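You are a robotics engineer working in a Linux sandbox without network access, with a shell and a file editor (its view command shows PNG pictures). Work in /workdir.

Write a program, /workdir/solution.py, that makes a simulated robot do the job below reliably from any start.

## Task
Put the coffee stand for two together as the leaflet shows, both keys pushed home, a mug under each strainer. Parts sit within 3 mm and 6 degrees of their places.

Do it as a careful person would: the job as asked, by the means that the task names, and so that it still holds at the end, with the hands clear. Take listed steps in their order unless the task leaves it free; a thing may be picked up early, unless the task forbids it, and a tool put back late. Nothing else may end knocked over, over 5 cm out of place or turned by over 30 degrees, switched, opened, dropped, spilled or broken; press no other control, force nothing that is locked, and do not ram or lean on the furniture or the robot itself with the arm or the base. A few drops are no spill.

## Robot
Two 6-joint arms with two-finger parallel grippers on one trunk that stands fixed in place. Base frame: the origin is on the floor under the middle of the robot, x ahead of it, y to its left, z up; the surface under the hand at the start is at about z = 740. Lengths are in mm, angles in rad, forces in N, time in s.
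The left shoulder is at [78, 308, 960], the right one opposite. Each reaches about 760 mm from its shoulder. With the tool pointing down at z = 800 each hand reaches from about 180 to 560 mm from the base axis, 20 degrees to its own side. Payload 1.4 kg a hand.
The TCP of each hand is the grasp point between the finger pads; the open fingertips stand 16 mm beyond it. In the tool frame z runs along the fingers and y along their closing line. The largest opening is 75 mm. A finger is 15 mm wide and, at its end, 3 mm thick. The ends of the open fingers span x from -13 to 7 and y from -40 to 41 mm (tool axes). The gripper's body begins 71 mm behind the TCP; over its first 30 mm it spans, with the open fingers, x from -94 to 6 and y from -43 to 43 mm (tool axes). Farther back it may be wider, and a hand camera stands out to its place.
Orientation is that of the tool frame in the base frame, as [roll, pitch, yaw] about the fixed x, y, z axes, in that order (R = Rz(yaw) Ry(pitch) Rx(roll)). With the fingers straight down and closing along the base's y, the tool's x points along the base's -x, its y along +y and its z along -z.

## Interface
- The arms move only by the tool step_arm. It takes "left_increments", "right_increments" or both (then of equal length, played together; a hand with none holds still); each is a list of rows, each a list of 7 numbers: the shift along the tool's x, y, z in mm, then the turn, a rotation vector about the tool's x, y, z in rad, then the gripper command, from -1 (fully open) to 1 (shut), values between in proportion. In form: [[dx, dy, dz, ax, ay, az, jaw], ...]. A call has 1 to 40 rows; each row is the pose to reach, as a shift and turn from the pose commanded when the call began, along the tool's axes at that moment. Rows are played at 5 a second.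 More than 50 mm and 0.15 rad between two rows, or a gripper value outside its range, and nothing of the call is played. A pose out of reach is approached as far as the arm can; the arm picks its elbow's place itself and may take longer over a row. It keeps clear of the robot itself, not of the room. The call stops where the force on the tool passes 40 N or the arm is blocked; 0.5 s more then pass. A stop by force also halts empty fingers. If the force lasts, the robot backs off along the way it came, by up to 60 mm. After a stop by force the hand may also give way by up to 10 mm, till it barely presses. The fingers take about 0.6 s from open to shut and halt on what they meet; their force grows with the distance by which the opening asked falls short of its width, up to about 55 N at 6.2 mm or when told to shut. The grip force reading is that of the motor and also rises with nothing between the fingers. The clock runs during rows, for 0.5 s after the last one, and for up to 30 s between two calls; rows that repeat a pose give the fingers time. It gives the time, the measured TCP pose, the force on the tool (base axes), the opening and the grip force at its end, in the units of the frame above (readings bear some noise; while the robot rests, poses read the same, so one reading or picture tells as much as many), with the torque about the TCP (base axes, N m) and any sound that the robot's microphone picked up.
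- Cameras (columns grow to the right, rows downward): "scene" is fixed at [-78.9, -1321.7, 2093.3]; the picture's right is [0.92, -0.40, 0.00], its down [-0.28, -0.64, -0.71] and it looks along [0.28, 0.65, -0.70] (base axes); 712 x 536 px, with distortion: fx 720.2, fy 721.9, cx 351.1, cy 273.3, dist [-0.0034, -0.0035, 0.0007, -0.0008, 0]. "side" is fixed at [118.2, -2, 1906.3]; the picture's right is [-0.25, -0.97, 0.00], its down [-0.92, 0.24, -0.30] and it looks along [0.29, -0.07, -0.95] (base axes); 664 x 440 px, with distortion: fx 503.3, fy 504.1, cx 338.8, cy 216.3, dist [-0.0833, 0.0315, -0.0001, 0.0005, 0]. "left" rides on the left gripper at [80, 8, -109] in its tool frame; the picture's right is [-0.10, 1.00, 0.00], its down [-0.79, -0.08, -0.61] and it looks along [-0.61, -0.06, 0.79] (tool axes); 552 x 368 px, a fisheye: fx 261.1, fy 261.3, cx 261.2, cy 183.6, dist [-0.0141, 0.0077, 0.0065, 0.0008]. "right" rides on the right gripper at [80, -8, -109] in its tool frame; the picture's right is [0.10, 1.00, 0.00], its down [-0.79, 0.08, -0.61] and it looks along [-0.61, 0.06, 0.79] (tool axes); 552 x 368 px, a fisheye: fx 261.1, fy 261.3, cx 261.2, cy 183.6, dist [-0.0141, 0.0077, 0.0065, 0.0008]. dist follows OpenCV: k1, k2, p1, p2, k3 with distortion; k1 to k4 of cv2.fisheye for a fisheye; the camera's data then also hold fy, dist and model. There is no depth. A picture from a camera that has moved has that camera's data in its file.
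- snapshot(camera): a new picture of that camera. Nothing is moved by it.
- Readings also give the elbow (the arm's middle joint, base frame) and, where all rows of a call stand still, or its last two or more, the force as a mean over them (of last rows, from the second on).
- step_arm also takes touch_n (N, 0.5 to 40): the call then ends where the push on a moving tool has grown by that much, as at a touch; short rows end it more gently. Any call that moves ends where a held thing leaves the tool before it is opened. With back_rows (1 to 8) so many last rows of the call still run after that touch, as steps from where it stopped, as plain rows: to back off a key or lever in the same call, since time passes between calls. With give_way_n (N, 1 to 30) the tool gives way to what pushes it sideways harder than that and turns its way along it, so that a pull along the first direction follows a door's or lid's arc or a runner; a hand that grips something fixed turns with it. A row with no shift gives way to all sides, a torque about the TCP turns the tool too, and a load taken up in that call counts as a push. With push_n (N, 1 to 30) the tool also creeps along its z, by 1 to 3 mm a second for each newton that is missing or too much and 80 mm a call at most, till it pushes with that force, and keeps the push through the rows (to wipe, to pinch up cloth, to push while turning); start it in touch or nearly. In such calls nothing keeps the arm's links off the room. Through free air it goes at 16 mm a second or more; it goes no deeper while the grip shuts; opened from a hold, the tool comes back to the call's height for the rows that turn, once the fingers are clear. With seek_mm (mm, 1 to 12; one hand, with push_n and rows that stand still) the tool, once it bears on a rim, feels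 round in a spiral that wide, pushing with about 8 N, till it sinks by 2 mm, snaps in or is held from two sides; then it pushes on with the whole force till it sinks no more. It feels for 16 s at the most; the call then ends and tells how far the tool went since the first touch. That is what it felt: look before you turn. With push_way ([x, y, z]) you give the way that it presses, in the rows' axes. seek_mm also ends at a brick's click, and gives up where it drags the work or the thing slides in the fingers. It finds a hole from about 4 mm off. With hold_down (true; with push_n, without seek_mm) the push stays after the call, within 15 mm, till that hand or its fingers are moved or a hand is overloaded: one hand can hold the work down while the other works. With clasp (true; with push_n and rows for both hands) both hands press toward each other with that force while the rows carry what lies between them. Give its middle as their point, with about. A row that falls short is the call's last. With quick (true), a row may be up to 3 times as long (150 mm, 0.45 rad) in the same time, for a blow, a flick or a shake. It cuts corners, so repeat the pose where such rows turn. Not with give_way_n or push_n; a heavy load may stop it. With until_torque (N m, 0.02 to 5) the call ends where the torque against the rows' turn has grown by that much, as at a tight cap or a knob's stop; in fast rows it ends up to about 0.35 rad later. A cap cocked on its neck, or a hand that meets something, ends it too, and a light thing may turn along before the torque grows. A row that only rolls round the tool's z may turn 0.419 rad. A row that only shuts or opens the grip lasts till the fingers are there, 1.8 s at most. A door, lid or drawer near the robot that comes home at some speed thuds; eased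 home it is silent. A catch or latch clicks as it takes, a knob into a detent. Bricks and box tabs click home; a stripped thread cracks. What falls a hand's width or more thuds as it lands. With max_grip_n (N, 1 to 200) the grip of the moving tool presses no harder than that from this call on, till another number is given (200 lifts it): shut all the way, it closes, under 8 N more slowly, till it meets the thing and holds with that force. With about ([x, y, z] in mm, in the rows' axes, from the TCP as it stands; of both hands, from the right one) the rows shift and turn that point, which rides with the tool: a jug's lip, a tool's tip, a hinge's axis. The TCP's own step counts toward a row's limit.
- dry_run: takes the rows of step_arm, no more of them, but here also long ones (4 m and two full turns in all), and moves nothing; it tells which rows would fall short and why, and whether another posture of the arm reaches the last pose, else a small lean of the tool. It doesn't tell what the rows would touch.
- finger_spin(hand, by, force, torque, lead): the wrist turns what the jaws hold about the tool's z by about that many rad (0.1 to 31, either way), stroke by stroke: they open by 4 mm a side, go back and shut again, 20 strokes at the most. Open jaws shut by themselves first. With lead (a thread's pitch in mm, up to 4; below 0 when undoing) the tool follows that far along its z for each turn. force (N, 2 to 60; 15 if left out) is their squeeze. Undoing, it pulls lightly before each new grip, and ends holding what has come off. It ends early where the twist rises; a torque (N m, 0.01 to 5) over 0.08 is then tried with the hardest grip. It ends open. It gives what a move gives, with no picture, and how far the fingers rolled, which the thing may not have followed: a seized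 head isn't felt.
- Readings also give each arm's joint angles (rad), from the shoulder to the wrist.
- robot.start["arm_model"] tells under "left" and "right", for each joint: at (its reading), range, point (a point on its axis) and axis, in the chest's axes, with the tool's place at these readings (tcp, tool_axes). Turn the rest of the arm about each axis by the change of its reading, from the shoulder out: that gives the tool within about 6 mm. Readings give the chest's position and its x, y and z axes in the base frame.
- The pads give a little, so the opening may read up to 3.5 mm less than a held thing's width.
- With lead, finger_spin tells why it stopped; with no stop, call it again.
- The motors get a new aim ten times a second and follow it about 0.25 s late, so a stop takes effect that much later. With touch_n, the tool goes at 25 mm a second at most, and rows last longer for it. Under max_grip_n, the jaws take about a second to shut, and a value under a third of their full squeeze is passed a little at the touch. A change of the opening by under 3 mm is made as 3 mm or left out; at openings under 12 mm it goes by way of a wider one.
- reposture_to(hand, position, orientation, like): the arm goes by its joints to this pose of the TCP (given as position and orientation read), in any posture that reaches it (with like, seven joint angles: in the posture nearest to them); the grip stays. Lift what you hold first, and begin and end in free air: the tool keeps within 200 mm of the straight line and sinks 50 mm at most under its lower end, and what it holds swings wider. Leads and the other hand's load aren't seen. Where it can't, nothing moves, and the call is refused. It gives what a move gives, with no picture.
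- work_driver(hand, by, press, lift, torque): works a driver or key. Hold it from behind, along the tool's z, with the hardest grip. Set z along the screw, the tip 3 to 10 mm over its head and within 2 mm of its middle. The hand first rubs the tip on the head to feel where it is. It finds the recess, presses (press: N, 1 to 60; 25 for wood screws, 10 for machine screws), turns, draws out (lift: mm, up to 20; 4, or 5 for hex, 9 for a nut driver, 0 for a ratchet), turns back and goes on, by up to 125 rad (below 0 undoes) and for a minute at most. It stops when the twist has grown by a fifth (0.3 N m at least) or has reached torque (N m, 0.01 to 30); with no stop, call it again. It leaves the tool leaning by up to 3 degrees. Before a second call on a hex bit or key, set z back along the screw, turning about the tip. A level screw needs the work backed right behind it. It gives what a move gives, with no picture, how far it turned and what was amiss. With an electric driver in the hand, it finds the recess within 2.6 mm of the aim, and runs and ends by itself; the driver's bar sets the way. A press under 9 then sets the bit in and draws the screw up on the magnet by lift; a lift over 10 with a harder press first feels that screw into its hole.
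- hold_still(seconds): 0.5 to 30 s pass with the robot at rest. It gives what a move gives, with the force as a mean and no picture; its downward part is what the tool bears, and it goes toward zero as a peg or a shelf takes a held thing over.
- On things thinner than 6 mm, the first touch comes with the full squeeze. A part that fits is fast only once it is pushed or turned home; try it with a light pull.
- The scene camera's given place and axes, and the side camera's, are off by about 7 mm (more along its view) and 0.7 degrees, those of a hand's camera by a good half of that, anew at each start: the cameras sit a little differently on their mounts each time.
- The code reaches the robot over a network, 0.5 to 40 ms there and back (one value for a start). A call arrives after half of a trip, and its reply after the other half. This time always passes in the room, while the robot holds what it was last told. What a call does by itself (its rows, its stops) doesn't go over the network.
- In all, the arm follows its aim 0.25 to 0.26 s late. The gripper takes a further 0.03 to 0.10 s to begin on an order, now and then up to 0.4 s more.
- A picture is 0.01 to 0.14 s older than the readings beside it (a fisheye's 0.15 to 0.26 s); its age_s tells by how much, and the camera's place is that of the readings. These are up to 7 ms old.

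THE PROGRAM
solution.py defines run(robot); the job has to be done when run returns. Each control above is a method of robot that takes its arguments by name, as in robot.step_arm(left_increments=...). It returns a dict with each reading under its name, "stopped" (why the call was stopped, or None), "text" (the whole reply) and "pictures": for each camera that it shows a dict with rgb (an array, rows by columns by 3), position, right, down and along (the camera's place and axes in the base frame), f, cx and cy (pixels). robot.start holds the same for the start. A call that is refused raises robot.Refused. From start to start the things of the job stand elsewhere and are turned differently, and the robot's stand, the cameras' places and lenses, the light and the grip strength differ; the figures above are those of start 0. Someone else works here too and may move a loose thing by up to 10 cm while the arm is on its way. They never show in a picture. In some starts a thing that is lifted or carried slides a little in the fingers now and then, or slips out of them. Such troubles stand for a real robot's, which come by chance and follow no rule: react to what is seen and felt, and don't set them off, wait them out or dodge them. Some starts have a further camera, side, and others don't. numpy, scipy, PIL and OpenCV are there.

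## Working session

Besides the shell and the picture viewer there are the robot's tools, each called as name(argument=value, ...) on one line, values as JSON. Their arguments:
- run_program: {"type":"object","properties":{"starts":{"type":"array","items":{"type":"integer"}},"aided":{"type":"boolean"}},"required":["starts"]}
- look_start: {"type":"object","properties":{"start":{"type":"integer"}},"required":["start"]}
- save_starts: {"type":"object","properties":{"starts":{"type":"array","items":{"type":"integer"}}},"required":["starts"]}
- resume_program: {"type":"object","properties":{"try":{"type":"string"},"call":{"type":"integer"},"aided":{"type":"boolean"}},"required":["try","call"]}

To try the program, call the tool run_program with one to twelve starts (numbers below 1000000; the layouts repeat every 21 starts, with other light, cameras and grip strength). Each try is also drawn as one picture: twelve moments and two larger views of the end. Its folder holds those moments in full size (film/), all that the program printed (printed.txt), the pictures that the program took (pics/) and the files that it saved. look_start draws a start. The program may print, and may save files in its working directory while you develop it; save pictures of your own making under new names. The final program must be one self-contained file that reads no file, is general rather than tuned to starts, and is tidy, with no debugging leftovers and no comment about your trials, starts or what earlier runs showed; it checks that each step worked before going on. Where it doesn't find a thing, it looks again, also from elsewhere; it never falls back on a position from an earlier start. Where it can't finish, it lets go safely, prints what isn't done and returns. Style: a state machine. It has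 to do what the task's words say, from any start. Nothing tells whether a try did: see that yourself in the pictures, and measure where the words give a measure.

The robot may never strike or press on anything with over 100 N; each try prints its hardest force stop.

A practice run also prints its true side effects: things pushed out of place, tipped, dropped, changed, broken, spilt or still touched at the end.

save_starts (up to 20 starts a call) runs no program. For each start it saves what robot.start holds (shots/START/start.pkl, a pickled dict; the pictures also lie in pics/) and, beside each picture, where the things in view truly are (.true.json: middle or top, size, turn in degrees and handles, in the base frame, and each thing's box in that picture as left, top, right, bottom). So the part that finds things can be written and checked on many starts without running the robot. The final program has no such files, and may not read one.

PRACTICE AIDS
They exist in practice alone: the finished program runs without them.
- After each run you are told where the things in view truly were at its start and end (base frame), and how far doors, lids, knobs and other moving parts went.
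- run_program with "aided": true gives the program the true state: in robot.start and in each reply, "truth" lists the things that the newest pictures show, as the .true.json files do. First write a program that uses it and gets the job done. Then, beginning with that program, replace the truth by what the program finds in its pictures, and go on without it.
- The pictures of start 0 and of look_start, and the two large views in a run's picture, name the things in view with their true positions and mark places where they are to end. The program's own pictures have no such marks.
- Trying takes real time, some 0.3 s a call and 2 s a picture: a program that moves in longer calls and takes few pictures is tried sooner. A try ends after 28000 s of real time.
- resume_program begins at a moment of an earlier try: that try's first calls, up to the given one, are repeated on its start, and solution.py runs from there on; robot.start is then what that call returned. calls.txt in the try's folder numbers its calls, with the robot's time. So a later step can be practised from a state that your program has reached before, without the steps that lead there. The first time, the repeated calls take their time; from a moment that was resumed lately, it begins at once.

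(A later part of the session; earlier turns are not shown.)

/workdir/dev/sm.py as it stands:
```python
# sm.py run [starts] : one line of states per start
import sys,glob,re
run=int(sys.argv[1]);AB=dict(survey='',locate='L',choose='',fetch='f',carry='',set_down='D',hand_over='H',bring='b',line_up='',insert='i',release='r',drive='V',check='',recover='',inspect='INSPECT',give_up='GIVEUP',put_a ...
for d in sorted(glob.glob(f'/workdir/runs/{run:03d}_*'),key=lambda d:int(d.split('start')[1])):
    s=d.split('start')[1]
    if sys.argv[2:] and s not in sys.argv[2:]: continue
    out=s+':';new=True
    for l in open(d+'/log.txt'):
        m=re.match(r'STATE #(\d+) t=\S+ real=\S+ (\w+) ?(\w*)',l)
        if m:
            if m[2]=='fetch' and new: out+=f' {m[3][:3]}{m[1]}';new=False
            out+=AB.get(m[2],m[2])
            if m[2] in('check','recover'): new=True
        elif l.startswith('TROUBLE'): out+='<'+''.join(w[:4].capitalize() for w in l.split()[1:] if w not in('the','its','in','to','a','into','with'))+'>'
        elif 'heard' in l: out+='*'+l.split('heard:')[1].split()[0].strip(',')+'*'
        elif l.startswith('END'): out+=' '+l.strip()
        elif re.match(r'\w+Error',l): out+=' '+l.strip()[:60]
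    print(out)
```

run_program(starts=[22,26,27,30,38,39,23,36,31,32,24,35], aided=true)

```text
start 22: the program ran to its end; ended at 1573 s after 1353 calls; force stops 0; side effects: none; picture: runs/020_start22/film.png
truly, at the start (base frame, mm): stand post middle [520.0, 262.0, 749.0], turned -179.0 degrees; wooden key middle [488.0, 537.0, 750.0], turned 64.0 degrees; drip dish middle [325.0, -220.0, 748.0], turned 137.0 degrees; blue enamel mug middle [644.0, -220.0, 771.0], turned -150.0 degrees; strainer cone middle [412.0, -399.0, 812.0], turned 0.0 degrees; stand post middle [542.0, 348.0, 749.0], turned -172.0 degrees; wooden key middle [283.0, 318.0, 750.0], turned -36.0 degrees; drip dish middle [484.0, -170.0, 748.0], turned -81.0 degrees; blue enamel mug middle [516.0, -258.0, 771.0], turned 4.0 degrees; strainer cone middle [508.0, -399.0, 812.0], turned 0.0 degrees; top board middle [623.0, 55.0, 759.0], turned 93.0 degrees; painted crest middle [530.0, 430.0, 776.0], turned 0.0 degrees
truly, at the end (base frame, mm): stand post middle [445.0, -75.0, 870.0], turned 89.0 degrees; wooden key middle [445.0, -76.0, 972.0], turned 89.0 degrees; drip dish middle [445.0, -7.0, 776.0], turned 15.0 degrees; blue enamel mug middle [434.0, 105.0, 803.0], turned -180.0 degrees; strainer cone middle [421.0, -6.0, 937.0], turned -90.0 degrees; stand post middle [445.0, 175.0, 870.0], turned -89.0 degrees; wooden key middle [445.0, 175.0, 972.0], turned -89.0 degrees; drip dish middle [446.0, 105.0, 776.0], turned 6.0 degrees; blue enamel mug middle [435.0, -6.0, 803.0], turned 180.0 degrees; strainer cone middle [421.0, 106.0, 937.0], turned -90.0 degrees; top board middle [446.0, 50.0, 955.0], turned -90.0 degrees; painted crest middle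 [488.0, 50.0, 982.0], turned -90.0 degrees
Not done: a dish is 3 mm and 1 degrees from its place.

start 26: the program ran to its end; ended at 1655 s after 1385 calls; force stops 0; side effects: none; picture: runs/020_start26/film.png
truly, at the start (base frame, mm): stand post middle [436.0, 7.0, 749.0], turned -180.0 degrees; wooden key middle [412.0, 218.0, 750.0], turned -22.0 degrees; drip dish middle [262.0, -550.0, 748.0], turned 18.0 degrees; blue enamel mug middle [260.0, -245.0, 771.0], turned -40.0 degrees; strainer cone middle [462.0, -649.0, 812.0], turned 0.0 degrees; stand post middle [491.0, 107.0, 749.0], turned 174.0 degrees; wooden key middle [501.0, 238.0, 750.0], turned -130.0 degrees; drip dish middle [349.0, -407.0, 748.0], turned -64.0 degrees; blue enamel mug middle [687.0, -493.0, 771.0], turned 77.0 degrees; strainer cone middle [558.0, -649.0, 812.0], turned 0.0 degrees; top board middle [665.0, -218.0, 759.0], turned 83.0 degrees; painted crest middle [580.0, 180.0, 776.0], turned 0.0 degrees; stand base middle [495.0, -200.0, 756.0], turned -90.0 degrees
truly, at the end (base frame, mm): stand post middle [495.0, -325.0, 870.0], turned -90.0 degrees; wooden key middle [495.0, -75.0, 972.0], turned -89.0 degrees; drip dish middle [495.0, -143.0, 776.0], turned -117.0 degrees; blue enamel mug middle [484.0, -256.0, 803.0], turned 178.0 degrees; strainer cone middle [471.0, -255.0, 937.0], turned -90.0 degrees; stand post middle [495.0, -75.0, 870.0], turned -90.0 degrees; wooden key middle [495.0, -325.0, 972.0], turned 90.0 degrees; drip dish middle [495.0, -257.0, 776.0], turned -46.0 degrees; blue enamel mug middle [485.0, -144.0, 803.0], turned -179.0 degrees; strainer cone middle [471.0, -144.0, 937.0], turned -90.0 degrees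; top board middle [495.0, -200.0, 955.0], turned -90.0 degrees; painted crest middle [537.0, -200.0, 982.0], turned -89.0 degrees

start 27: the program ran to its end; ended at 1310 s after 1094 calls; force stops 0; side effects: none; picture: runs/020_start27/film.png
truly, at the start (base frame, mm): stand post middle [295.0, 674.0, 749.0], turned -138.0 degrees; wooden key middle [102.0, 855.0, 750.0], turned 10.0 degrees; drip dish middle [303.0, 286.0, 748.0], turned 50.0 degrees; blue enamel mug middle [495.0, 169.0, 771.0], turned 39.0 degrees; strainer cone middle [680.0, 115.0, 812.0], turned 45.0 degrees; stand post middle [184.0, 697.0, 749.0], turned -140.0 degrees; wooden key middle [210.0, 383.0, 750.0], turned 158.0 degrees; drip dish middle [596.0, 325.0, 748.0], turned -85.0 degrees; blue enamel mug middle [722.0, 394.0, 771.0], turned 91.0 degrees; strainer cone middle [747.0, 183.0, 812.0], turned 45.0 degrees; top board middle [495.0, 566.0, 759.0], turned -45.0 degrees; painted crest middle [177.0, 785.0, 776.0], turned 45.0 degrees; stand base middle [385.0, 456.0, 756.0], turned -45.0 degrees
truly, at the end (base frame, mm): stand post middle [297.0, 545.0, 870.0], turned -44.0 degrees; wooden key middle [474.0, 367.0, 972.0], turned 133.0 degrees; drip dish middle [346.0, 497.0, 776.0], turned 139.0 degrees; blue enamel mug middle [338.0, 487.0, 803.0], turned -135.0 degrees; strainer cone middle [329.0, 477.0, 937.0], turned -47.0 degrees; stand post middle [474.0, 368.0, 870.0], turned -45.0 degrees; wooden key middle [297.0, 544.0, 972.0], turned -45.0 degrees; drip dish middle [425.0, 417.0, 776.0], turned -101.0 degrees; blue enamel mug middle [417.0, 409.0, 803.0], turned -133.0 degrees; strainer cone middle [747.0, 183.0, 812.0],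 turned 45.0 degrees; top board middle [386.0, 456.0, 955.0], turned -45.0 degrees; painted crest middle [415.0, 485.0, 982.0], turned -47.0 degrees; stand base middle [385.0, 456.0, 756.0], turned -45.0 degrees
Trouble: no way to bring a strainer to its place
Trouble: no way to bring a strainer to its place
Trouble: no way to bring a strainer to its place
Not done: strainer

start 30: the program ran to its end; ended at 1445 s after 1213 calls; force stops 0; side effects: none; picture: runs/020_start30/film.png
truly, at the start (base frame, mm): stand post middle [437.0, 268.0, 749.0], turned 179.0 degrees; wooden key middle [296.0, 336.0, 750.0], turned 120.0 degrees; drip dish middle [296.0, 34.0, 748.0], turned -34.0 degrees; blue enamel mug middle [662.0, -270.0, 771.0], turned 51.0 degrees; strainer cone middle [412.0, -399.0, 812.0], turned 0.0 degrees; stand post middle [469.0, 360.0, 749.0], turned -179.0 degrees; wooden key middle [390.0, 437.0, 750.0], turned 83.0 degrees; drip dish middle [228.0, -172.0, 748.0], turned -104.0 degrees; blue enamel mug middle [544.0, -229.0, 771.0], turned -83.0 degrees; strainer cone middle [508.0, -399.0, 812.0], turned 0.0 degrees; top board middle [616.0, 58.0, 759.0], turned 78.0 degrees; painted crest middle [530.0, 430.0, 776.0], turned 0.0 degrees; stand base middle [445.0, 50.0, 756.0], turned -90.0 degrees
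truly, at the end (base frame, mm): stand post middle [445.0, 175.0, 870.0], turned -90.0 degrees; wooden key middle [446.0, -76.0, 972.0], turned 90.0 degrees; drip dish middle [444.0, 105.0, 776.0], turned -5.0 degrees; blue enamel mug middle [435.0, 106.0, 803.0], turned 180.0 degrees; strainer cone middle [421.0, 105.0, 937.0], turned -90.0 degrees; stand post middle [445.0, -75.0, 870.0], turned 90.0 degrees; wooden key middle [445.0, 175.0, 972.0], turned -89.0 degrees; drip dish middle [446.0, -7.0, 776.0], turned 151.0 degrees; blue enamel mug middle [433.0, -5.0, 803.0], turned 180.0 degrees; strainer cone middle [422.0, -6.0, 937.0], turned -90.0 degrees; top board middle [445.0, 49.0, 955.0], turned -90.0 degrees; painted crest middle [488.0, 49.0, 982.0], turned -89.0 degrees

start 38: the program ran to its end; ended at 292 s after 163 calls; force stops 0; side effects: none; picture: runs/020_start38/film.png
truly, at the start (base frame, mm): stand post middle [498.0, -34.0, 749.0], turned 178.0 degrees; wooden key middle [328.0, -104.0, 750.0], turned -171.0 degrees; drip dish middle [428.0, -815.0, 748.0], turned 35.0 degrees; blue enamel mug middle [357.0, -534.0, 771.0], turned 165.0 degrees; strainer cone middle [412.0, -699.0, 812.0], turned 0.0 degrees; stand post middle [470.0, 50.0, 749.0], turned 175.0 degrees; wooden key middle [649.0, 114.0, 750.0], turned 10.0 degrees; drip dish middle [531.0, -553.0, 748.0], turned 26.0 degrees; blue enamel mug middle [236.0, -263.0, 771.0], turned 146.0 degrees; strainer cone middle [508.0, -699.0, 812.0], turned 0.0 degrees; top board middle [591.0, -246.0, 759.0], turned -90.0 degrees; painted crest middle [530.0, 130.0, 776.0], turned 0.0 degrees
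truly, at the end (base frame, mm): stand post middle [498.0, -34.0, 749.0], turned 178.0 degrees; wooden key middle [328.0, -104.0, 750.0], turned -171.0 degrees; drip dish middle [428.0, -815.0, 748.0], turned 35.0 degrees; blue enamel mug middle [357.0, -534.0, 771.0], turned 165.0 degrees; strainer cone middle [412.0, -699.0, 812.0], turned 0.0 degrees; stand post middle [470.0, 50.0, 749.0], turned 175.0 degrees; wooden key middle [649.0, 114.0, 750.0], turned 10.0 degrees; drip dish middle [531.0, -553.0, 748.0], turned 26.0 degrees; blue enamel mug middle [236.0, -263.0, 771.0], turned 146.0 degrees; strainer cone middle [508.0, -699.0, 812.0], turned 0.0 degrees; top board middle [591.0, -246.0, 759.0], turned -90.0 degrees; painted crest middle [530.0, 130.0, 776.0], turned 0.0 degrees; stand base middle [445.0, -250.0, 756.0], turned -90.0 degrees
Not found: mug
Not done: dish, dish, mug, mug, post, post, board, key, key, crest, strainer, strainer

start 39: the program ran to its end; ended at 1988 s after 1752 calls; force stops 0; side effects: none; picture: runs/020_start39/film.png
truly, at the start (base frame, mm): stand post middle [550.0, 204.0, 749.0], turned 180.0 degrees; wooden key middle [327.0, 148.0, 750.0], turned -128.0 degrees; drip dish middle [313.0, -103.0, 748.0], turned 84.0 degrees; blue enamel mug middle [371.0, -305.0, 771.0], turned -9.0 degrees; strainer cone middle [462.0, -449.0, 812.0], turned 0.0 degrees; stand post middle [550.0, 308.0, 749.0], turned -173.0 degrees; wooden key middle [358.0, 451.0, 750.0], turned -158.0 degrees; drip dish middle [522.0, -229.0, 748.0], turned 24.0 degrees; blue enamel mug middle [650.0, -287.0, 771.0], turned -55.0 degrees; strainer cone middle [558.0, -449.0, 812.0], turned 0.0 degrees; top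 board middle [653.0, 3.0, 759.0], turned -90.0 degrees; painted crest middle [580.0, 380.0, 776.0], turned 0.0 degrees; stand base middle [495.0, 0.0, 756.0], turned -90.0 degrees
truly, at the end (base frame, mm): stand post middle [496.0, -124.0, 870.0], turned 89.0 degrees; wooden key middle [496.0, 126.0, 972.0], turned -90.0 degrees; drip dish middle [495.0, -54.0, 776.0], turned 40.0 degrees; blue enamel mug middle [485.0, -53.0, 803.0], turned 177.0 degrees; strainer cone middle [472.0, -54.0, 937.0], turned -90.0 degrees; stand post middle [496.0, 126.0, 870.0], turned -90.0 degrees; wooden key middle [495.0, -124.0, 972.0], turned 89.0 degrees; drip dish middle [495.0, 56.0, 776.0], turned 14.0 degrees; blue enamel mug middle [486.0, 58.0, 803.0], turned -179.0 degrees; strainer cone middle [472.0, 58.0, 937.0], turned -90.0 degrees; top board middle [496.0, 1.0, 955.0], turned -90.0 degrees; painted crest middle [538.0, 1.0, 982.0], turned -90.0 degrees
Trouble: the left arm was stopped
Trouble: the post doesn't go into its seat

start 23: the program ran to its end; ended at 1655 s after 1460 calls; force stops 0; side effects: none; picture: runs/020_start23/film.png
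truly, at the start (base frame, mm): stand post middle [436.0, 216.0, 749.0], turned -178.0 degrees; wooden key middle [454.0, 353.0, 750.0], turned -141.0 degrees; drip dish middle [325.0, -103.0, 748.0], turned 62.0 degrees; blue enamel mug middle [333.0, -265.0, 771.0], turned -178.0 degrees; strainer cone middle [462.0, -449.0, 812.0], turned 0.0 degrees; stand post middle [613.0, 305.0, 749.0], turned 173.0 degrees; wooden key middle [562.0, 443.0, 750.0], turned 16.0 degrees; drip dish middle [534.0, -300.0, 748.0], turned -22.0 degrees; blue enamel mug middle [324.0, -392.0, 771.0], turned -151.0 degrees; strainer cone middle [558.0, -449.0, 812.0], turned 0.0 degrees; top board middle [650.0, 0.0, 759.0], turned -90.0 degrees; painted crest middle [580.0, 380.0, 776.0], turned 0.0 degrees
truly, at the end (base frame, mm): stand post middle [495.0, 125.0, 870.0], turned -90.0 degrees; wooden key middle [495.0, 124.0, 972.0], turned -90.0 degrees; drip dish middle [494.0, -56.0, 776.0], turned 166.0 degrees; blue enamel mug middle [484.0, -58.0, 803.0], turned 180.0 degrees; strainer cone middle [470.0, -58.0, 937.0], turned -90.0 degrees; stand post middle [495.0, -125.0, 870.0], turned 90.0 degrees; wooden key middle [495.0, -125.0, 972.0], turned 90.0 degrees; drip dish middle [496.0, 56.0, 776.0], turned -154.0 degrees; blue enamel mug middle [485.0, 57.0, 803.0], turned -180.0 degrees; strainer cone middle [470.0, 55.0, 937.0], turned -91.0 degrees; top board middle [495.0, -1.0, 955.0], turned -90.0 degrees; painted crest middle [537.0, -1.0, 982.0], turned -90.0 degrees

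start 36: the program ran to its end; ended at 1597 s after 1352 calls; force stops 0; side effects: none; picture: runs/020_start36/film.png
truly, at the start (base frame, mm): stand post middle [580.0, 207.0, 749.0], turned -177.0 degrees; wooden key middle [325.0, 353.0, 750.0], turned 71.0 degrees; drip dish middle [282.0, -399.0, 748.0], turned 3.0 degrees; blue enamel mug middle [451.0, -246.0, 771.0], turned 92.0 degrees; strainer cone middle [462.0, -449.0, 812.0], turned 0.0 degrees; stand post middle [589.0, 299.0, 749.0], turned -175.0 degrees; wooden key middle [211.0, 175.0, 750.0], turned -159.0 degrees; drip dish middle [566.0, -274.0, 748.0], turned 174.0 degrees; blue enamel mug middle [332.0, -219.0, 771.0], turned -46.0 degrees; strainer cone middle [558.0, -449.0, 812.0], turned 0.0 degrees; top board middle [650.0, 0.0, 759.0], turned -90.0 degrees; painted crest middle [580.0, 380.0, 776.0], turned 0.0 degrees; stand base middle [495.0, 0.0, 756.0], turned -90.0 degrees
truly, at the end (base frame, mm): stand post middle [495.0, 125.0, 870.0], turned -90.0 degrees; wooden key middle [495.0, -126.0, 972.0], turned 90.0 degrees; drip dish middle [494.0, -55.0, 776.0], turned -179.0 degrees; blue enamel mug middle [484.0, 57.0, 803.0], turned -179.0 degrees; strainer cone middle [471.0, -56.0, 937.0], turned -90.0 degrees; stand post middle [495.0, -125.0, 870.0], turned 90.0 degrees; wooden key middle [495.0, 125.0, 972.0], turned -89.0 degrees; drip dish middle [494.0, 55.0, 776.0], turned -2.0 degrees; blue enamel mug middle [484.0, -56.0, 803.0], turned 180.0 degrees; strainer cone middle [471.0, 56.0, 937.0], turned -90.0 degrees; top board middle [495.0, 0.0, 955.0], turned -90.0 degrees; painted crest middle [538.0, 0.0, 982.0], turned -90.0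 degrees

start 31: the program ran to its end; ended at 1585 s after 1390 calls; force stops 0; side effects: none; picture: runs/020_start31/film.png
truly, at the start (base frame, mm): stand post middle [468.0, 169.0, 749.0], turned -175.0 degrees; wooden key middle [444.0, 372.0, 750.0], turned 65.0 degrees; drip dish middle [613.0, -288.0, 748.0], turned -31.0 degrees; blue enamel mug middle [256.0, -382.0, 771.0], turned -157.0 degrees; strainer cone middle [462.0, -499.0, 812.0], turned 0.0 degrees; stand post middle [574.0, 264.0, 749.0], turned 174.0 degrees; wooden key middle [355.0, 262.0, 750.0], turned 172.0 degrees; drip dish middle [706.0, -454.0, 748.0], turned -64.0 degrees; blue enamel mug middle [430.0, -314.0, 771.0], turned 156.0 degrees; strainer cone middle [558.0, -499.0, 812.0], turned 0.0 degrees; top board middle [650.0, -50.0, 759.0], turned -90.0 degrees; painted crest middle [580.0, 330.0, 776.0], turned 0.0 degrees; stand base middle [495.0, -50.0, 756.0], turned -90.0 degrees
truly, at the end (base frame, mm): stand post middle [495.0, 75.0, 870.0], turned -90.0 degrees; wooden key middle [494.0, -176.0, 972.0], turned 90.0 degrees; drip dish middle [495.0, -105.0, 776.0], turned 58.0 degrees; blue enamel mug middle [484.0, -106.0, 803.0], turned -178.0 degrees; strainer cone middle [471.0, -105.0, 937.0], turned -90.0 degrees; stand post middle [495.0, -175.0, 870.0], turned 89.0 degrees; wooden key middle [495.0, 75.0, 972.0], turned -90.0 degrees; drip dish middle [495.0, 5.0, 776.0], turned 40.0 degrees; blue enamel mug middle [484.0, 6.0, 803.0], turned -178.0 degrees; strainer cone middle [471.0, 7.0, 937.0], turned -90.0 degrees; top board middle [495.0, -50.0, 955.0], turned -90.0 degrees; painted crest middle [538.0, -50.0, 982.0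], turned -89.0 degrees

start 32: the program ran to its end; ended at 947 s after 771 calls; force stops 0; side effects: none; picture: runs/020_start32/film.png
truly, at the start (base frame, mm): stand post middle [553.0, -103.0, 749.0], turned 138.0 degrees; wooden key middle [760.0, -332.0, 750.0], turned -50.0 degrees; drip dish middle [343.0, -150.0, 748.0], turned 43.0 degrees; blue enamel mug middle [336.0, -661.0, 771.0], turned 52.0 degrees; strainer cone middle [80.0, -573.0, 812.0], turned -45.0 degrees; stand post middle [652.0, -69.0, 749.0], turned 127.0 degrees; wooden key middle [492.0, 124.0, 750.0], turned -50.0 degrees; drip dish middle [202.0, -174.0, 748.0], turned -32.0 degrees; blue enamel mug middle [202.0, -487.0, 771.0], turned -161.0 degrees; strainer cone middle [148.0, -641.0, 812.0], turned -45.0 degrees; top board middle [512.0, -420.0, 759.0], turned -139.0 degrees; painted crest middle [750.0, -71.0, 776.0], turned -45.0 degrees; stand base middle [421.0, -279.0, 756.0], turned -135.0 degrees
truly, at the end (base frame, mm): stand post middle [509.0, -191.0, 870.0], turned 45.0 degrees; wooden key middle [775.0, -326.0, 750.0], turned -19.0 degrees; drip dish middle [461.0, -240.0, 776.0], turned -122.0 degrees; blue enamel mug middle [454.0, -232.0, 803.0], turned 136.0 degrees; strainer cone middle [81.0, -572.0, 812.0], turned -42.0 degrees; stand post middle [332.0, -368.0, 870.0], turned 45.0 degrees; wooden key middle [510.0, -191.0, 972.0], turned -135.0 degrees; drip dish middle [381.0, -318.0, 776.0], turned -105.0 degrees; blue enamel mug middle [373.0, -311.0, 803.0], turned 134.0 degrees; strainer cone middle [148.0, -641.0, 812.0], turned -45.0 degrees; top board middle [421.0, -280.0, 955.0], turned -135.0 degrees;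 painted crest middle [750.0, -71.0, 776.0], turned -45.0 degrees; stand base middle [421.0, -279.0, 756.0], turned -135.0 degrees
Trouble: the fingers don't hold the key
Trouble: no way to bring a key to its place
Trouble: no way to bring a key to its place
Trouble: no way to bring a key to its place
Not done: key, crest, strainer, strainer

start 24: the program ran to its end; ended at 1565 s after 1378 calls; force stops 0; side effects: none; picture: runs/020_start24/film.png
truly, at the start (base frame, mm): stand post middle [557.0, 112.0, 749.0], turned 177.0 degrees; wooden key middle [385.0, 314.0, 750.0], turned 119.0 degrees; drip dish middle [701.0, -475.0, 748.0], turned -107.0 degrees; blue enamel mug middle [318.0, -225.0, 771.0], turned 85.0 degrees; strainer cone middle [462.0, -549.0, 812.0], turned 0.0 degrees; stand post middle [554.0, 192.0, 749.0], turned -178.0 degrees; wooden key middle [559.0, 373.0, 750.0], turned 67.0 degrees; drip dish middle [555.0, -390.0, 748.0], turned -44.0 degrees; blue enamel mug middle [701.0, -319.0, 771.0], turned 160.0 degrees; strainer cone middle [558.0, -549.0, 812.0], turned 0.0 degrees; top board middle [650.0, -100.0, 759.0], turned -90.0 degrees; painted crest middle [580.0, 280.0, 776.0], turned 0.0 degrees
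truly, at the end (base frame, mm): stand post middle [495.0, -225.0, 870.0], turned -90.0 degrees; wooden key middle [495.0, 25.0, 972.0], turned -88.0 degrees; drip dish middle [496.0, -43.0, 776.0], turned -99.0 degrees; blue enamel mug middle [485.0, -45.0, 803.0], turned -179.0 degrees; strainer cone middle [470.0, -156.0, 937.0], turned -90.0 degrees; stand post middle [495.0, 25.0, 870.0], turned -90.0 degrees; wooden key middle [495.0, -226.0, 972.0], turned 85.0 degrees; drip dish middle [495.0, -155.0, 776.0], turned -14.0 degrees; blue enamel mug middle [484.0, -156.0, 803.0], turned 180.0 degrees; strainer cone middle [471.0, -44.0, 937.0], turned -90.0 degrees; top board middle [494.0, -100.0, 955.0], turned -90.0 degrees; painted crest middle [537.0, -101.0, 982.0], turned -91.0 degrees

start 35: the program ran to its end; ended at 1696 s after 1408 calls; force stops 0; side effects: none; picture: runs/020_start35/film.png
truly, at the start (base frame, mm): stand post middle [525.0, 208.0, 749.0], turned 179.0 degrees; wooden key middle [659.0, 315.0, 750.0], turned -179.0 degrees; drip dish middle [244.0, -129.0, 748.0], turned -85.0 degrees; blue enamel mug middle [358.0, -283.0, 771.0], turned 87.0 degrees; strainer cone middle [412.0, -449.0, 812.0], turned 0.0 degrees; stand post middle [469.0, 288.0, 749.0], turned 178.0 degrees; wooden key middle [256.0, 301.0, 750.0], turned 24.0 degrees; drip dish middle [556.0, -230.0, 748.0], turned -173.0 degrees; blue enamel mug middle [652.0, -342.0, 771.0], turned -44.0 degrees; strainer cone middle [508.0, -449.0, 812.0], turned 0.0 degrees; top board middle [600.0, 0.0, 759.0], turned -90.0 degrees; painted crest middle [530.0, 380.0, 776.0], turned 0.0 degrees; stand base middle [445.0, 0.0, 756.0],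 turned -90.0 degrees
truly, at the end (base frame, mm): stand post middle [445.0, -125.0, 870.0], turned -91.0 degrees; wooden key middle [445.0, -126.0, 972.0], turned 90.0 degrees; drip dish middle [444.0, -55.0, 776.0], turned -54.0 degrees; blue enamel mug middle [434.0, -57.0, 803.0], turned -179.0 degrees; strainer cone middle [422.0, 56.0, 937.0], turned -91.0 degrees; stand post middle [445.0, 125.0, 870.0], turned -90.0 degrees; wooden key middle [445.0, 125.0, 972.0], turned -89.0 degrees; drip dish middle [445.0, 55.0, 776.0], turned -99.0 degrees; blue enamel mug middle [434.0, 55.0, 803.0], turned -180.0 degrees; strainer cone middle [421.0, -55.0, 937.0], turned -90.0 degrees; top board middle [445.0, 0.0, 955.0], turned -90.0 degrees; painted crest middle [488.0, -1.0, 982.0], turned -89.0 degrees
```

```bash
cd /workdir && export OMP_NUM_THREADS=1 && python3 dev/sm.py 20; cat dev/lg.sh; cat dev/lib.py
```

```text
22:L dis50fbir dis108fDfbir mug205fbir mug270fbir pos339fDfbir pos459fDfbir boa575fHbir key684fDfbirV key825fDfbirVINSPECTreopenreopenreopen cre1001fbir str1066fDfbir str1194fDfbirINSPECTreopenreopen END real=1838
23:L dis38fDfbir dis144fDfbir mug247fbiir mug358fbir boa424fDfbir pos550fDfbir boa671fbir key743fbirV key836fDfbirVINSPECTreopenreopenreopen cre1016fDfbir str1130fDfbir str1262fDfbiirINSPECTreopenreopen END real=1966
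24:L dis41fbir dis98fbir mug167fbir mug242fbir boa324fDfDfbir pos492fDfbir boa611fbir key687fbirV key787fDfbirVINSPECTreopenreopenreopen cre953fHbir str1052fDfbir str1180fDfbiirINSPECTreopenreopen END real=1859
26:L dis46fbir dis107fbir mug157fbir mug231fbir boa310fHHDfbir pos509fHbir boa615fbir key691fbirV key777fDfbirVINSPECTreopenreopenreopen cre960fHHbir str1092fDfbir str1224fDfbirINSPECTreopenreopen END real=1987
27:L dis33fbir dis89fbir mug151fbir mug225fbir pos295fbiiir pos430fDfbir boa550fbir key620fbirV key715fHHbirVINSPECTreopenreopenreopen cre878fbir str945fDfbir<NoWayBrinStraPlac>L<NoWayBrinStraPlac>L<NoWayBrinStraPlac>GIVEUP END real=1578
30:L dis46fDfbir dis141fbir mug192fbir mug260fbir pos338fbir pos407fDfbir boa524fHbir key633fbirV key721fbirVINSPECTreopenreopenreopen cre843fbir str911fDfbir str1053fDfbirINSPECTreopenreopen END real=1713
31:L dis44fDfbir dis143fDfbir mug252fbir mug317fbir pos389fbir pos465fDfbir boa586fbir key670fbirV key764fDfbirVINSPECTreopenreopenreopen cre932fDfbir str1048fDfbiir str1202fDfbiirINSPECTreopenreopen END real=1907
32:L dis48fbir dis103fbir mug155fbir mug222fbir key290f<FingDon'HoldKey>L pos323fDfbir pos442fHbirL boa557fbir key626fDfbirV<NoWayBrinKeyPlac>L<NoWayBrinKeyPlac>L<NoWayBrinKeyPlac>GIVEUP END real=1158
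35:LL dis137fDfbir dis229fDfbir mug330fbir mug393fDfbir pos508fbir pos579fDfbir boa689fbir key765fbirV key862fDfbirVINSPECTreopenreopenreopen cre1024fbir str1088fDfbir str1221fDfbiirINSPECTreopenreopen END real=1993
36:LL dis76fbir dis130fDfbir mug233fbir mug306fbiir pos406fDfbir pos522fDfbir boa637fbir key721fbirV key809fbirVINSPECTreopenreopenreopen cre928fDfbir str1034fDfbir str1169fDfbiirINSPECTreopenreopen END real=1892
38:LGIVEUP END real=337
39:L dis40fDfbir dis138fDfbir mug233fbir mug309fDfbir boa442fDfDfbi<LeftArmWasStop>biiiiii<PostDoesGoSeat>birL pos844fDfbir boa965fbir key1041fbirV key1130fDfbirVINSPECTreopenVreopenreopen cre1342fDfbir str1456fDfbir str1596fDfbirINSPECTreopenreopen END real=2438
#!/bin/bash
# lg.sh run_start from to [all]
d=$(ls -d /workdir/runs/$(printf %03d ${1%_*})_start${1#*_}); awk -v a=$2 -v b=$3 -v all=$4 '{ if (match($0,/#[0-9]+/)) n=substr($0,RSTART+1,RLENGTH-1)+0; if (n>=a && n<=b && (all || $0 !~ /^  #/)) print }' $d/log.txt | sed -E 's/ +/ /g; s/\[ /[/g; s/ \]/]/g' | cut -c1-${W:-200}
import glob,json,pickle,time,sys,os
for _f in sorted(glob.glob('/workdir/src/[a-y]_*.py'))+['/workdir/dev/tail.py','/workdir/dev/common.py']: exec(compile(open(_f).read(),_f,'exec'))
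```

```bash
cd /workdir && cat src/f_parts.py src/g_plan.py
```

```text
# ---------------------------------------------------------------------------------------------------- parts

@dataclass
class Grasps:
    """Poses of the tool in a part's frame. Each has the width that it holds, the opening to come with, a cost,
    and for each of the EXITS whether the open hand gets clear of the part that way."""
    tools: np.ndarray
    widths: np.ndarray
    openings: np.ndarray
    costs: np.ndarray
    exits: np.ndarray

    def __getitem__(self, chosen):
        return Grasps(*(values[chosen] for values in vars(self).values()))

    def __add__(self, other):
        return Grasps(*map(np.concatenate, zip(vars(self).values(), vars(other).values())))

    def __len__(self):
        return len(self.tools)


EXITS = np.array([rotation(Y, np.radians(angle))[:, Z] * -way for way in (58, 38) for angle in (0, 35, 70, -35)])


def pinches(frames, width, opening, cost=0.0, depths=(0,), tilts=np.arange(0, 360, 5)):
    """Grasps that close along the y axes of some frames, from all round, with their middles so far along the pads."""
    tilt, roll, depth = grid(tilts, (0, 180), depths)
    tools = flat(flat(frames)[:, None] @ (turn(Y, tilt) @ turn(Z, roll) @ shift(1.5, 0, -depth)))
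    costs = np.add.outer(np.broadcast_to(cost, len(flat(frames))), 0.06 * (depth - min(depths))).ravel()
    ones = np.ones(len(tools))
    return Grasps(tools, width * ones, opening * ones, costs, np.ones((len(tools), len(EXITS)), bool))


def keeping_off(shape, least, grasps):
    """Those grasps in which the shut hand leaves a shape at least so much room."""
    balls = place_balls(grasps.tools, hand_balls("left", grasps.widths))
    return grasps[(shape.distance(balls[..., :3]) - balls[..., 3]).min(1) > least]


def board_pinches(height, depths, cost):
    """Grasps of the top board: between its holes, at its ends, and beside its holes."""
    return (pinches(shift(z=height) @ CROSSWISE, 40, 60, cost, depths)
            + pinches(shift(ENDS * 125.5, 0, height) @ CROSSWISE, 65, 75, cost + 1.5, depths)
            + pinches(shift(*grid(ENDS * CUP_X, ENDS * 46, [height])), 18, 42, cost + 1.5, depths))


@dataclass(eq=False)
class Kind:
    """A kind of part."""
    name: str
    shape: Shape
    mass: float              # in kg
    rests: np.ndarray        # how it may lie over the table's top; the usual way comes first
    twins: np.ndarray        # the turns that leave it the same
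    lookalikes: np.ndarray   # the turns that leave it nearly the same
    entry: tuple             # where it sets out for its seat, in its own frame
    engagement: float        # how far it still has to go when it meets the seat's rim
    candidates: Grasps
    snug: bool = False       # whether its seat guides it
    host: str = "base"       # the part that its seat goes by
    short: float = 0         # how far from home the fingers have to leave it
    allowance: float = 3     # how far from its place it may be measured
    falls: tuple = ()        # stacks of turns with which it may land when it is dropped
    upsets: tuple = ()       # the turns that are then hard to tell from one another

    @cached_property
    def landings(self):
        """How it may lie over the table's top after a drop."""
        turns = np.concatenate([SAME[:0], *map(flat, self.falls)])
        return loft(self.rests, shift(z=-carry(turns, self.shape.corners)[..., Z].min(1)) @ turns)

    @cached_property
    def grasps(self):
        """The candidates whose open hand can come in clear of the part."""
        def clear(grasps, offset, least):
            balls = place_balls(grasps.tools @ pose(offset), hand_balls("left", grasps.openings))
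            room = self.shape.distance(balls[..., :3]) - balls[..., 3]
            return (room.min(1) > least) & (room[:, len(FINGER_BALLS):].min(1) > 8)

        kept = []
        for some in np.array_split(np.arange(len(self.candidates)), len(self.candidates) // 500 + 1):
            grasps = self.candidates[some]
            grasps = grasps[clear(grasps, (0, 0, 0), 1.8)]
            for index, way in enumerate(EXITS):
                for share, least in ((1, 10), (0.2, 1.8), (0.5, 1.8)):
                    left = np.flatnonzero(grasps.exits[:, index])
                    grasps.exits[left, index] = clear(grasps[left], share * way, least)
            kept.append(grasps[grasps.exits.any(1)])
        return sum(kept[1:], kept[0])


ALL_ROUND = turn(Z, np.arange(0, 360, 15))
BOTH_WAYS = turn(Z, [0, 180])
CROSSWISE = turn(Z, 90)
FROM_ABOVE = np.arange(120, 241, 5)
POST_HOLDS = np.arange(40, 190, 24)
GRIP_HOLDS = shift(0, [-60, -72], 83.3)[:, None] @ turn(Y, np.arange(0, 180, 10)) @ CROSSWISE
ENDS = np.array(SIDES)
SAME = pose()[None]
ANY_WAY = turn(Z, np.arange(0, 360, 5))
OVER = turn(X, 180)
KINDS = {kind.name: kind for kind in (
    Kind("dish", DISH, 0.06, rests=SAME, twins=ALL_ROUND, lookalikes=SAME, entry=(0, 0, 22), engagement=5,
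         candidates=pinches(shift(z=14) @ ALL_ROUND[:12], 70, 75, 0, (8, 11))
         + pinches(ALL_ROUND @ shift(0, 33, 13), 4, 26, 1.5, (10,), FROM_ABOVE)
         + pinches(ALL_ROUND @ shift(0, 33, 14.3), 4, 24, 2.5, (13,), FROM_ABOVE)
         + pinches(shift(z=5) @ ALL_ROUND[:12], 69, 75, 3, (8,), np.arange(-40, 41, 10)),
         falls=(OVER,), upsets=(shift(z=16) @ OVER,)),
    Kind("mug", MUG, 0.08, rests=SAME, twins=SAME, lookalikes=ANY_WAY, entry=(0, 0, 30), engagement=12,
         candidates=keeping_off(Shape("blue", MUG_HANDLE), 4,
                                pinches(shift(z=[38, 50])[:, None] @ ALL_ROUND[:12], 56, 74)
                                + pinches(ALL_ROUND @ shift(0, 26.5, 56), 4, 26, 1.5, (6,), FROM_ABOVE)),
         allowance=2.3, falls=(turn(Y, 90) @ turn(Z, [-58, 58, 100, -100, 180]), OVER), upsets=(shift(z=62) @ OVER,)),
    Kind("post", POST, 0.12, rests=shift(z=9) @ turn(Y, [-90]), twins=BOTH_WAYS,
         lookalikes=shift(z=[0, 215, 234]) @ turn(X, [0, 180, 180]), entry=(0, 0, 36), engagement=20,
         candidates=pinches(shift(z=POST_HOLDS), 50, 68, np.abs(POST_HOLDS - 112) / 120, (10, 13))
         + pinches(shift(z=POST_HOLDS) @ CROSSWISE, 18, 45, np.abs(POST_HOLDS - 112) / 120),
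         snug=True, falls=(turn(X, 90),)),
    Kind("board", BOARD, 0.18, rests=shift(z=[0, 12]), twins=SAME, lookalikes=BOTH_WAYS, entry=(0, 0, 55), engagement=39,
         candidates=board_pinches(7, (4, 8, 13), 0) + board_pinches(9.5, (13,), 1.2), snug=True),
    Kind("key", KEY, 0.01, rests=SAME, twins=SAME, lookalikes=BOTH_WAYS, entry=(-27, 0, 0), engagement=13,
         candidates=pinches(shift([-16, -20], 0, 12), 18, 36, [0, 0.2], (6, 10))
         + pinches(shift(-16, 0, 12) @ turn(Z, [-42, 42]), 24, 42, 1.5, (6, 10))
         + pinches(shift(-15, 0, 15) @ turn(Z, [-56, -30, 30, 56]), 24, 40, 2.5, (11,), FROM_ABOVE)
         + pinches(shift(z=5) @ CROSSWISE, 48, 66, 2, (12, 14))
         + pinches(shift(-16, 0, 10) @ turn(X, 90), 20, 38, 2, (8, 11))
         + keeping_off(KEY, -1, pinches(shift(4, 0, 7), 8, 28, 0.7, (10, 13))),
         snug=True, host="post", short=17, allowance=1.8, falls=(turn(X, [90, 180, 270]), turn(Y, -90)),
         upsets=tuple(shift(z=10) @ turn(X, [90, 180, 270]) @ shift(z=-10))),
    Kind("crest", CREST, 0.02, rests=shift(z=[4]), twins=BOTH_WAYS, lookalikes=SAME, entry=(0, 0, 25), engagement=12,
         candidates=pinches(shift([0, -20, 20, -32, 32], 0, [54, 48, 48, 34, 34]), 8, 30, [0, 0.2, 0.2, 0.5, 0.5], (0, 7))
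         + pinches(shift(z=32) @ turn(X, 90), 64, 75, 3, (12.5, 14)),
         snug=True, host="board", falls=(turn(X, 90),)),
    Kind("strainer", STRAINER, 0.03, rests=shift(z=[27]), twins=SAME, lookalikes=ANY_WAY, entry=(0, 0, 82), engagement=40,
         candidates=keeping_off(STRAINER, -1, pinches(GRIP_HOLDS, 14, 36, 0, (6,), np.arange(0, 360, 10))),
         host="board", allowance=2.5, falls=(turn(Y, 69) @ turn(Z, [28, 152]), turn(X, 189.5))))}

# In the frame of a key's seat: pinches of its head against the tenon. They lean, so that the inner fingertip is
# over the blade and the outer one low on the head. They begin wide open and farther out, so that the inner finger
# stays by the tenon while the outer one pushes.
PINCH_LINE = shift(6, 0, 22.5) @ turn(Y, -9)
KEY_PINCHES = pinches(PINCH_LINE @ shift(-15) @ CROSSWISE, 30.7, 46, 0, (13,), np.arange(100, 261, 10))
KEY_PINCHES.costs += 2 * (1 + KEY_PINCHES.tools[:, Z, Z])
KEY_REACHES = replace(KEY_PINCHES, tools=pose(-17.5 * PINCH_LINE[:3, X]) @ KEY_PINCHES.tools,
                      openings=np.full(len(KEY_PINCHES), 75.0))

# The leaflet's steps: each part's seat in the frame of the base, whose y axis points to the back.
FOOT, SHELF = 13.0, 222.0
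STEPS = (
    ("dish", shift(ENDS * CUP_X, 0, 28)),
    ("mug", shift(ENDS * CUP_X, 0, 32.5) @ turn(Z, -90)),
    ("post", shift(ENDS * POST_X, 0, FOOT)),
    ("board", shift(z=[SHELF - 14])),
    ("key", BOTH_WAYS @ shift(-POST_X, 0, SHELF)),
    ("crest", shift(0, [CREST_Y], SHELF - 12)),
    ("strainer", shift(ENDS * CUP_X, 0, SHELF - 70)))


# ------------------------------------------------------------------------------------------------- planning

FAR, ARM_MARGIN = 30.0, 20.0


class Scene:
    """What an arm has to keep clear of: the table, shapes at their poses, and balls."""

    def __init__(self, things, balls=()):
        self.shapes = [(thing.shape, thing.pose) for thing in things] + [(TRUNK, pose())]
        self.balls, self.floor, self.leeway = balls, TABLE, 0.0

    def clearance(self, balls):
        """The free room round each ball, as far as FAR."""
        centres, radii = balls[..., :3].reshape(-1, 3), balls[..., 3].ravel()
        room = np.minimum(centres[:, Z] - self.floor, FAR + radii)
        for shape, placed in self.shapes:
            corners, near = carry(placed, shape.corners), np.arange(len(centres))
            middle, half = (corners.max(0) + corners.min(0)) / 2, np.ptp(corners, axis=0) / 2
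            for axis in (Y, X, Z):
                near = near[np.abs(centres[near, axis] - middle[axis]) < half[axis] + room[near]]
            room[near] = np.minimum(room[near], shape.distance(carry(inverse(placed), centres[near])))
        if len(self.balls):
            room = np.minimum(room, (cdist(centres, self.balls[:, :3]) - self.balls[:, 3]).min(1))
        return (room - radii).reshape(balls.shape[:-1])


def posture_costs(linkage, scene, tools, in_hand):
    """How awkward poses of the tool are, by the room left to joints, fingers and arm; infinite where there is none."""
    angles, room = linkage.reach(tools)
    costs = np.full(len(tools), np.inf)
    good = np.flatnonzero(room > 0.05 - 0.035 * scene.leeway)
    for some in np.array_split(good, len(good) // 1000 + 1) if len(good) else ():
        balls = arm_balls(linkage.hand, angles[some], in_hand[some] if in_hand.ndim == 3 else in_hand)
        clearance = scene.clearance(place_balls(linkage.stance, balls))
        fingers, rest = clearance[:, :len(FINGER_BALLS)].min(1), clearance[:, len(FINGER_BALLS):].min(1)
        cost = 0.1 / room[some].clip(0.03) + 2 / fingers.clip(1, 7) + 10 / rest.clip(1, 25)
        costs[some] = np.where((fingers > 1.5 - scene.leeway) & (rest > 6 - 4 * scene.leeway), cost, np.inf)
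    return costs


def route(limb, scene, goal, margin, stride):
    """True joint angles, close together, from where the arm is to the goal, with the clearance at each; or None.

    The way keeps a margin, except near its ends, and prefers legs that are shorter than the stride.
    """
    linkage, in_hand = limb.linkage, limb.hand_and_load()

    def measure(angles):
        return scene.clearance(place_balls(linkage.stance, arm_balls(limb.hand, angles, in_hand))).min(-1)

    ends = np.array([linkage.true_angles, goal])
    tools, spare = forward(limb.hand, ends)[0], measure(ends)

    def wanted(angles):
        away = length(forward(limb.hand, angles)[0][:, None, :3, 3] - tools[:, :3, 3])
        return np.minimum((spare - 2 + 0.15 * away).min(1), margin)

    raised = flat(shift(*grid((0, -50, -110), (-50, 0, 50), (30, 70, 130, 200)))[:, None] @ tools)
    raised, room = backward(limb.hand, raised)
    folded = np.repeat(ends, 18, 0)
    folded[:, 1:4] = np.tile(np.radians(np.transpose(grid((-20, 5, 30), (60, 100, 140), (20, 70)))), (2, 1))
    nodes = loft(ends, raised[room > 0.1], folded)
    pairs = nodes[RANDOM.integers(len(nodes), size=(2, 150))]
    mixed = pairs[0] + RANDOM.random((150, 6)) * (pairs[1] - pairs[0]) + RANDOM.normal(size=(150, 6)) * 0.25
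    nodes = loft(nodes, mixed.clip(LOWEST + [0, 0.2, 0.5, 0.2, 0.3, 0.1], HIGHEST - [0, 0.2, 0.3, 0.2, 0.3, 0.1]))
    nodes = nodes[measure(nodes) > wanted(nodes)]
    travel = cdist(*[nodes * [450, 450, 350, 260, 220, 130]] * 2)
    weights, checked = travel * (1 + travel / stride) + 30, {}
    while len(checked) < 250:
        _, parents = dijkstra(weights, indices=1, return_predecessors=True)
        if parents[0] < 0:
            break
        legs, at = [], 0
        while at != 1:
            leg = at, parents[at]
            if leg not in checked:
                angles = np.linspace(*nodes[list(leg)], int(travel[leg] / 14) + 2)[1:]
                checked[leg] = angles, measure(angles)
                if (checked[leg][1] < wanted(angles)).any():
                    weights[leg] = weights[leg[::-1]] = np.inf
                    break
            legs.append(checked[leg])
            at = parents[at]
        else:
            return tuple(map(np.concatenate, zip(*legs)))
    return None


@dataclass
class Move:
    """A hand takes a part by a grasp to a goal: its seat, a stop on the way, or the other hand's grasp."""
    cost: float
    hand: str
    grasp: Grasps
    ending: str
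    goal: np.ndarray
    taker: Grasps = None


def exit_costs(linkage, scene, tools, grasps):
    """For grasps at these poses: the cost of the first of the EXITS that is free, and which one that is."""
    costs, chosen = np.full(len(tools), np.inf), np.zeros(len(tools), int)
    for index, way in enumerate(EXITS):
        left = np.flatnonzero((costs > 2 + 0.1 * index) & grasps.exits[:, index])
        worst = np.zeros(len(left))
        for share in (1, 0.6, 0.25):
            balls = hand_balls(linkage.hand, grasps.openings[left])
            worst = np.maximum(worst, posture_costs(linkage, scene, tools[left] @ pose(share * way), balls))
            better = worst + 0.1 * index < costs[left]
            left, worst = left[better], worst[better]
        costs[left], chosen[left] = worst + 0.1 * index, index
    return costs, chosen


def shortlist(costs, count):
    """Marks a varied choice of the cheaper ones among finite costs."""
    chosen = np.argsort(costs + RANDOM.exponential(2, costs.shape), None)[:count]
    return np.isin(np.arange(costs.size), chosen).reshape(costs.shape) & np.isfinite(costs)


class Planner:
    """Finds the first move of the cheapest chain that takes a part from where it is to one of some seats."""
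    STOP, HAND_OVER = 2.5, 3.0

    def __init__(self, world, part, scene, avoided=()):
        self.world, self.part, self.kind, self.scene = world, part, part.kind, scene
        self.grasps = self.kind.grasps
        holder = world.holder(part)
        if holder:
            self.grasps += replace(holder.grasp, tools=inverse(part.frame.local))[None]
            self.taking = np.full((2, len(self.grasps)), np.inf)
            self.taking[HANDS.index(holder.hand), -1] = 0
        else:
            self.taking = self.costs(part.pose[None], (0, 0, world.lift(part)))[0]
            self.taking += 8 / max(1, np.isfinite(self.taking).sum())  # a few grasps only are easily lost
        for hand, tool in avoided:
            distance, angle = apart(self.grasps.tools, tool)
            self.taking[HANDS.index(hand), (distance < 15) & (angle < 20)] += 2

    def costs(self, placements, way, wanted=True):
        """For each placement, hand and grasp: the cost of coming in open and of leaving along a way, or back."""
        result = np.full((len(placements), 2, len(self.grasps)), np.inf, np.float32)
        for side, hand in enumerate(HANDS):
            linkage = self.world.limbs[hand].linkage
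            place, index = np.nonzero(np.broadcast_to(wanted, result.shape)[:, side])
            tools = placements[place] @ self.grasps.tools[index]
            ways, worst = np.broadcast_to(way, (len(placements), 3))[place], np.zeros(len(place))
            left = np.flatnonzero(linkage.reach(tools)[1] > 0)
            for share in (0, 1, 0.4) if np.any(way) else (0,):
                balls = hand_balls(hand, (self.grasps.widths if share else self.grasps.openings)[index[left]])
                cost = posture_costs(linkage, self.scene, pose(share * ways[left]) @ tools[left], balls)
                worst[left] = np.maximum(worst[left], cost)
                left = left[np.isfinite(cost)]
            leaving = exit_costs(linkage, self.scene, tools[left], self.grasps[index[left]])[0]
            result[place[left], side, index[left]] = np.maximum(worst[left], leaving)
        return result + np.float32(self.grasps.costs)

    def cheapest(self, costs, goals, ending):
        total = costs + self.taking
        goal, side, grasp = np.unravel_index(total.argmin(), total.shape)
        return Move(total.min(), HANDS[side], self.grasps[grasp], ending, goals[goal])

    def plan(self, seats, stops, stop_first=False):
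        """The first move, or None. Stops are places where the part can be put down and taken anew."""
        twins = self.kind.twins[:1] if len(self.kind.twins) > 2 else self.kind.twins
        seats = flat(seats[:, None] @ self.kind.twins)
        ways = seats[:, :3, :3] @ self.kind.entry
        direct = self.costs(seats, ways, shortlist(self.taking, 300 if len(twins) < len(self.kind.twins) else 9999))
        best = self.cheapest(direct + (np.inf if stop_first else 0), seats, "seat")
        if best.cost <= self.taking.min() + self.STOP + 3.5:
            return best if np.isfinite(best.cost) else None
        some = slice(None, None, len(self.kind.twins) // len(twins))
        to_go = self.costs(seats[some], ways[some]).min(0)
        moves = [] if stop_first else [best, self.hand_over(self.taking, to_go)[0]]
        for extra in (0, 250):
            if extra:
                to_go = np.minimum(to_go, self.hand_over(np.zeros(to_go.shape), to_go, 120)[1])
            via = self.by_stops(stops, to_go, extra)
            moves += [self.cheapest(via, stops, "stop")] if len(stops) else []
            if extra:
                onward = np.minimum(via.min(0, initial=np.inf), np.inf if stop_first else to_go)
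                moves.append(self.hand_over(self.taking, onward)[0])
            if any(np.isfinite(move.cost) for move in moves):
                return min(moves, key=lambda move: move.cost)
        return None

    def by_stops(self, stops, to_go, extra):
        """For each stop, hand and grasp: the cost of putting the part down there and going on, by more stops or not."""
        wanted = shortlist(self.taking, 70) | shortlist(to_go, 70) | shortlist(np.zeros(to_go.shape), extra)
        stopping = self.costs(stops, (0, 0, self.world.lift(self.part)), wanted)
        for _ in range(3):
            via = stopping + (stopping + to_go).min((1, 2))[:, None, None] + self.STOP
            to_go = np.minimum(to_go, via.min(0, initial=np.inf))
        return via

    def hand_over(self, so_far, to_go, count=40):
        """The cheapest move that passes the part, in the air, from grasps with these costs so far to grasps with
        these still to go; and for each giving grasp the cost of going on in that way."""
        best, grasps, onward = Move(np.inf, "", None, "hand", None), self.grasps, np.full(to_go.shape, np.inf)
        spots = shift(*grid((300, 380), (-110, 0, 110), (1000, 1080)))
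        goals = spots[RANDOM.integers(len(spots), size=300)] @ pose(axes=Rotation.random(300, RANDOM).as_matrix())
        goals = goals @ pose(-self.kind.shape.middle)
        goals = goals[self.scene.clearance(place_balls(goals, self.kind.shape.skin)).min(1) > 25]
        for side, hand in enumerate(HANDS):
            givers, takers = np.flatnonzero(shortlist(so_far[side], count)), np.flatnonzero(shortlist(to_go[1 - side], 40))
            if not len(givers) or not len(takers):
                continue
            giving = place_balls(grasps.tools[givers], hand_balls(hand, grasps.openings[givers]))
            taking = place_balls(grasps.tools[takers], hand_balls(OTHER[hand], grasps.openings[takers]))
            gaps = np.array([gap_between(balls, taking) for balls in giving])
            wanted = np.zeros(to_go.shape, bool)
            wanted[side, givers], wanted[1 - side, takers] = gaps.max(1) > 10, gaps.max(0) > 10
            costs = self.costs(goals, (0, 0, 0), wanted)
            total = ((costs[:, side] + so_far[side])[:, givers, None] + self.HAND_OVER
                     + (costs[:, 1 - side] + to_go[1 - side])[:, None, takers]
                     + np.where(gaps > 10, 20 / gaps.clip(1, 40), np.inf))
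            onward[side, givers] = total.min((0, 2))
            for index in np.argsort(total, None)[:200]:
                goal, giver, taker = np.unravel_index(index, total.shape)
                move = Move(total.flat[index], hand, grasps[givers[giver]], "hand", goals[goal], grasps[takers[taker]])
                if move.cost < best.cost and self.arms_apart(move):
                    best = move
        return best, onward

    def arms_apart(self, move):
        """Whether the arms keep clear of each other while the one comes in for a part and the other leaves it."""
        def balls(hand, grasp, share):
            linkage = self.world.limbs[hand].linkage
            angles = linkage.reach(move.goal @ grasp.tools @ pose(share * EXITS[grasp.exits.argmax()]))[0]
            return place_balls(linkage.stance, arm_balls(hand, angles, hand_balls(hand, grasp.openings)))

        for first, second in ((0, 0), (0, 0.5), (0, 1), (0.5, 0), (1, 0)):
            giving, taking = balls(move.hand, move.grasp, first), balls(OTHER[move.hand], move.taker, second)
            rest = len(FINGER_BALLS)
            if gap_between(giving, taking) < 10 or gap_between(giving[rest:], taking[rest:]) < 30:
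                return False
        return True


def gap_between(balls, others):
    """The least gap between some balls and each stack of others."""
    gaps = cdist(others[..., :3].reshape(-1, 3), balls[:, :3]) - balls[:, 3]
    return (gaps.min(1).reshape(others.shape[:-1]) - others[..., 3]).min(-1)


def vantages(world, hand, scene, points, beside=None):
    """Poses of the tool, best first, from which its camera shows some points; if asked, across another's view."""
    limb, middle, size = world.limbs[hand], points.mean(0), length(np.ptp(points, axis=0))
    yaw, pitch, roll, way = grid(np.arange(0, 360, 20), (0, 20, 40, 60, 80), (-90, -45, 0, 45, 90), (50, 100, 160, 230))
    tools = pointing(middle, yaw, pitch, roll) @ shift(-35, 0, -way)
    in_hand = hand_balls(hand, 75.0) + [0, 0, 0, 12]
    costs = posture_costs(limb.linkage, scene, tools, in_hand) + np.abs(way - 50 - size / 4) / 60
    eyes = (tools @ limb.camera.local)[:, :3, 3]
    sights = unit(eyes - middle)
    costs += 2 * np.abs(sights[:, Z] - (0.8 if beside is None else 0.5)) + RANDOM.random(len(costs)) * 0.7
    if beside is not None:
        costs += 4 * np.abs(sights @ unit(beside - middle)) ** 2
    best = np.argsort(costs)[:min(60, np.isfinite(costs).sum())]
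    shapes = [(thing.shape, thing.pose) for thing in world.present()]
    blockers, points = Blockers(shapes, world.limbs[OTHER[hand]].balls()), RANDOM.permutation(points)[:60]
    hidden = np.array([blockers.hide(eyes[index], points + 25 * sights[index]).mean() for index in best])
    return tools[best[np.argsort(costs[best] + 5 * hidden)]]
```

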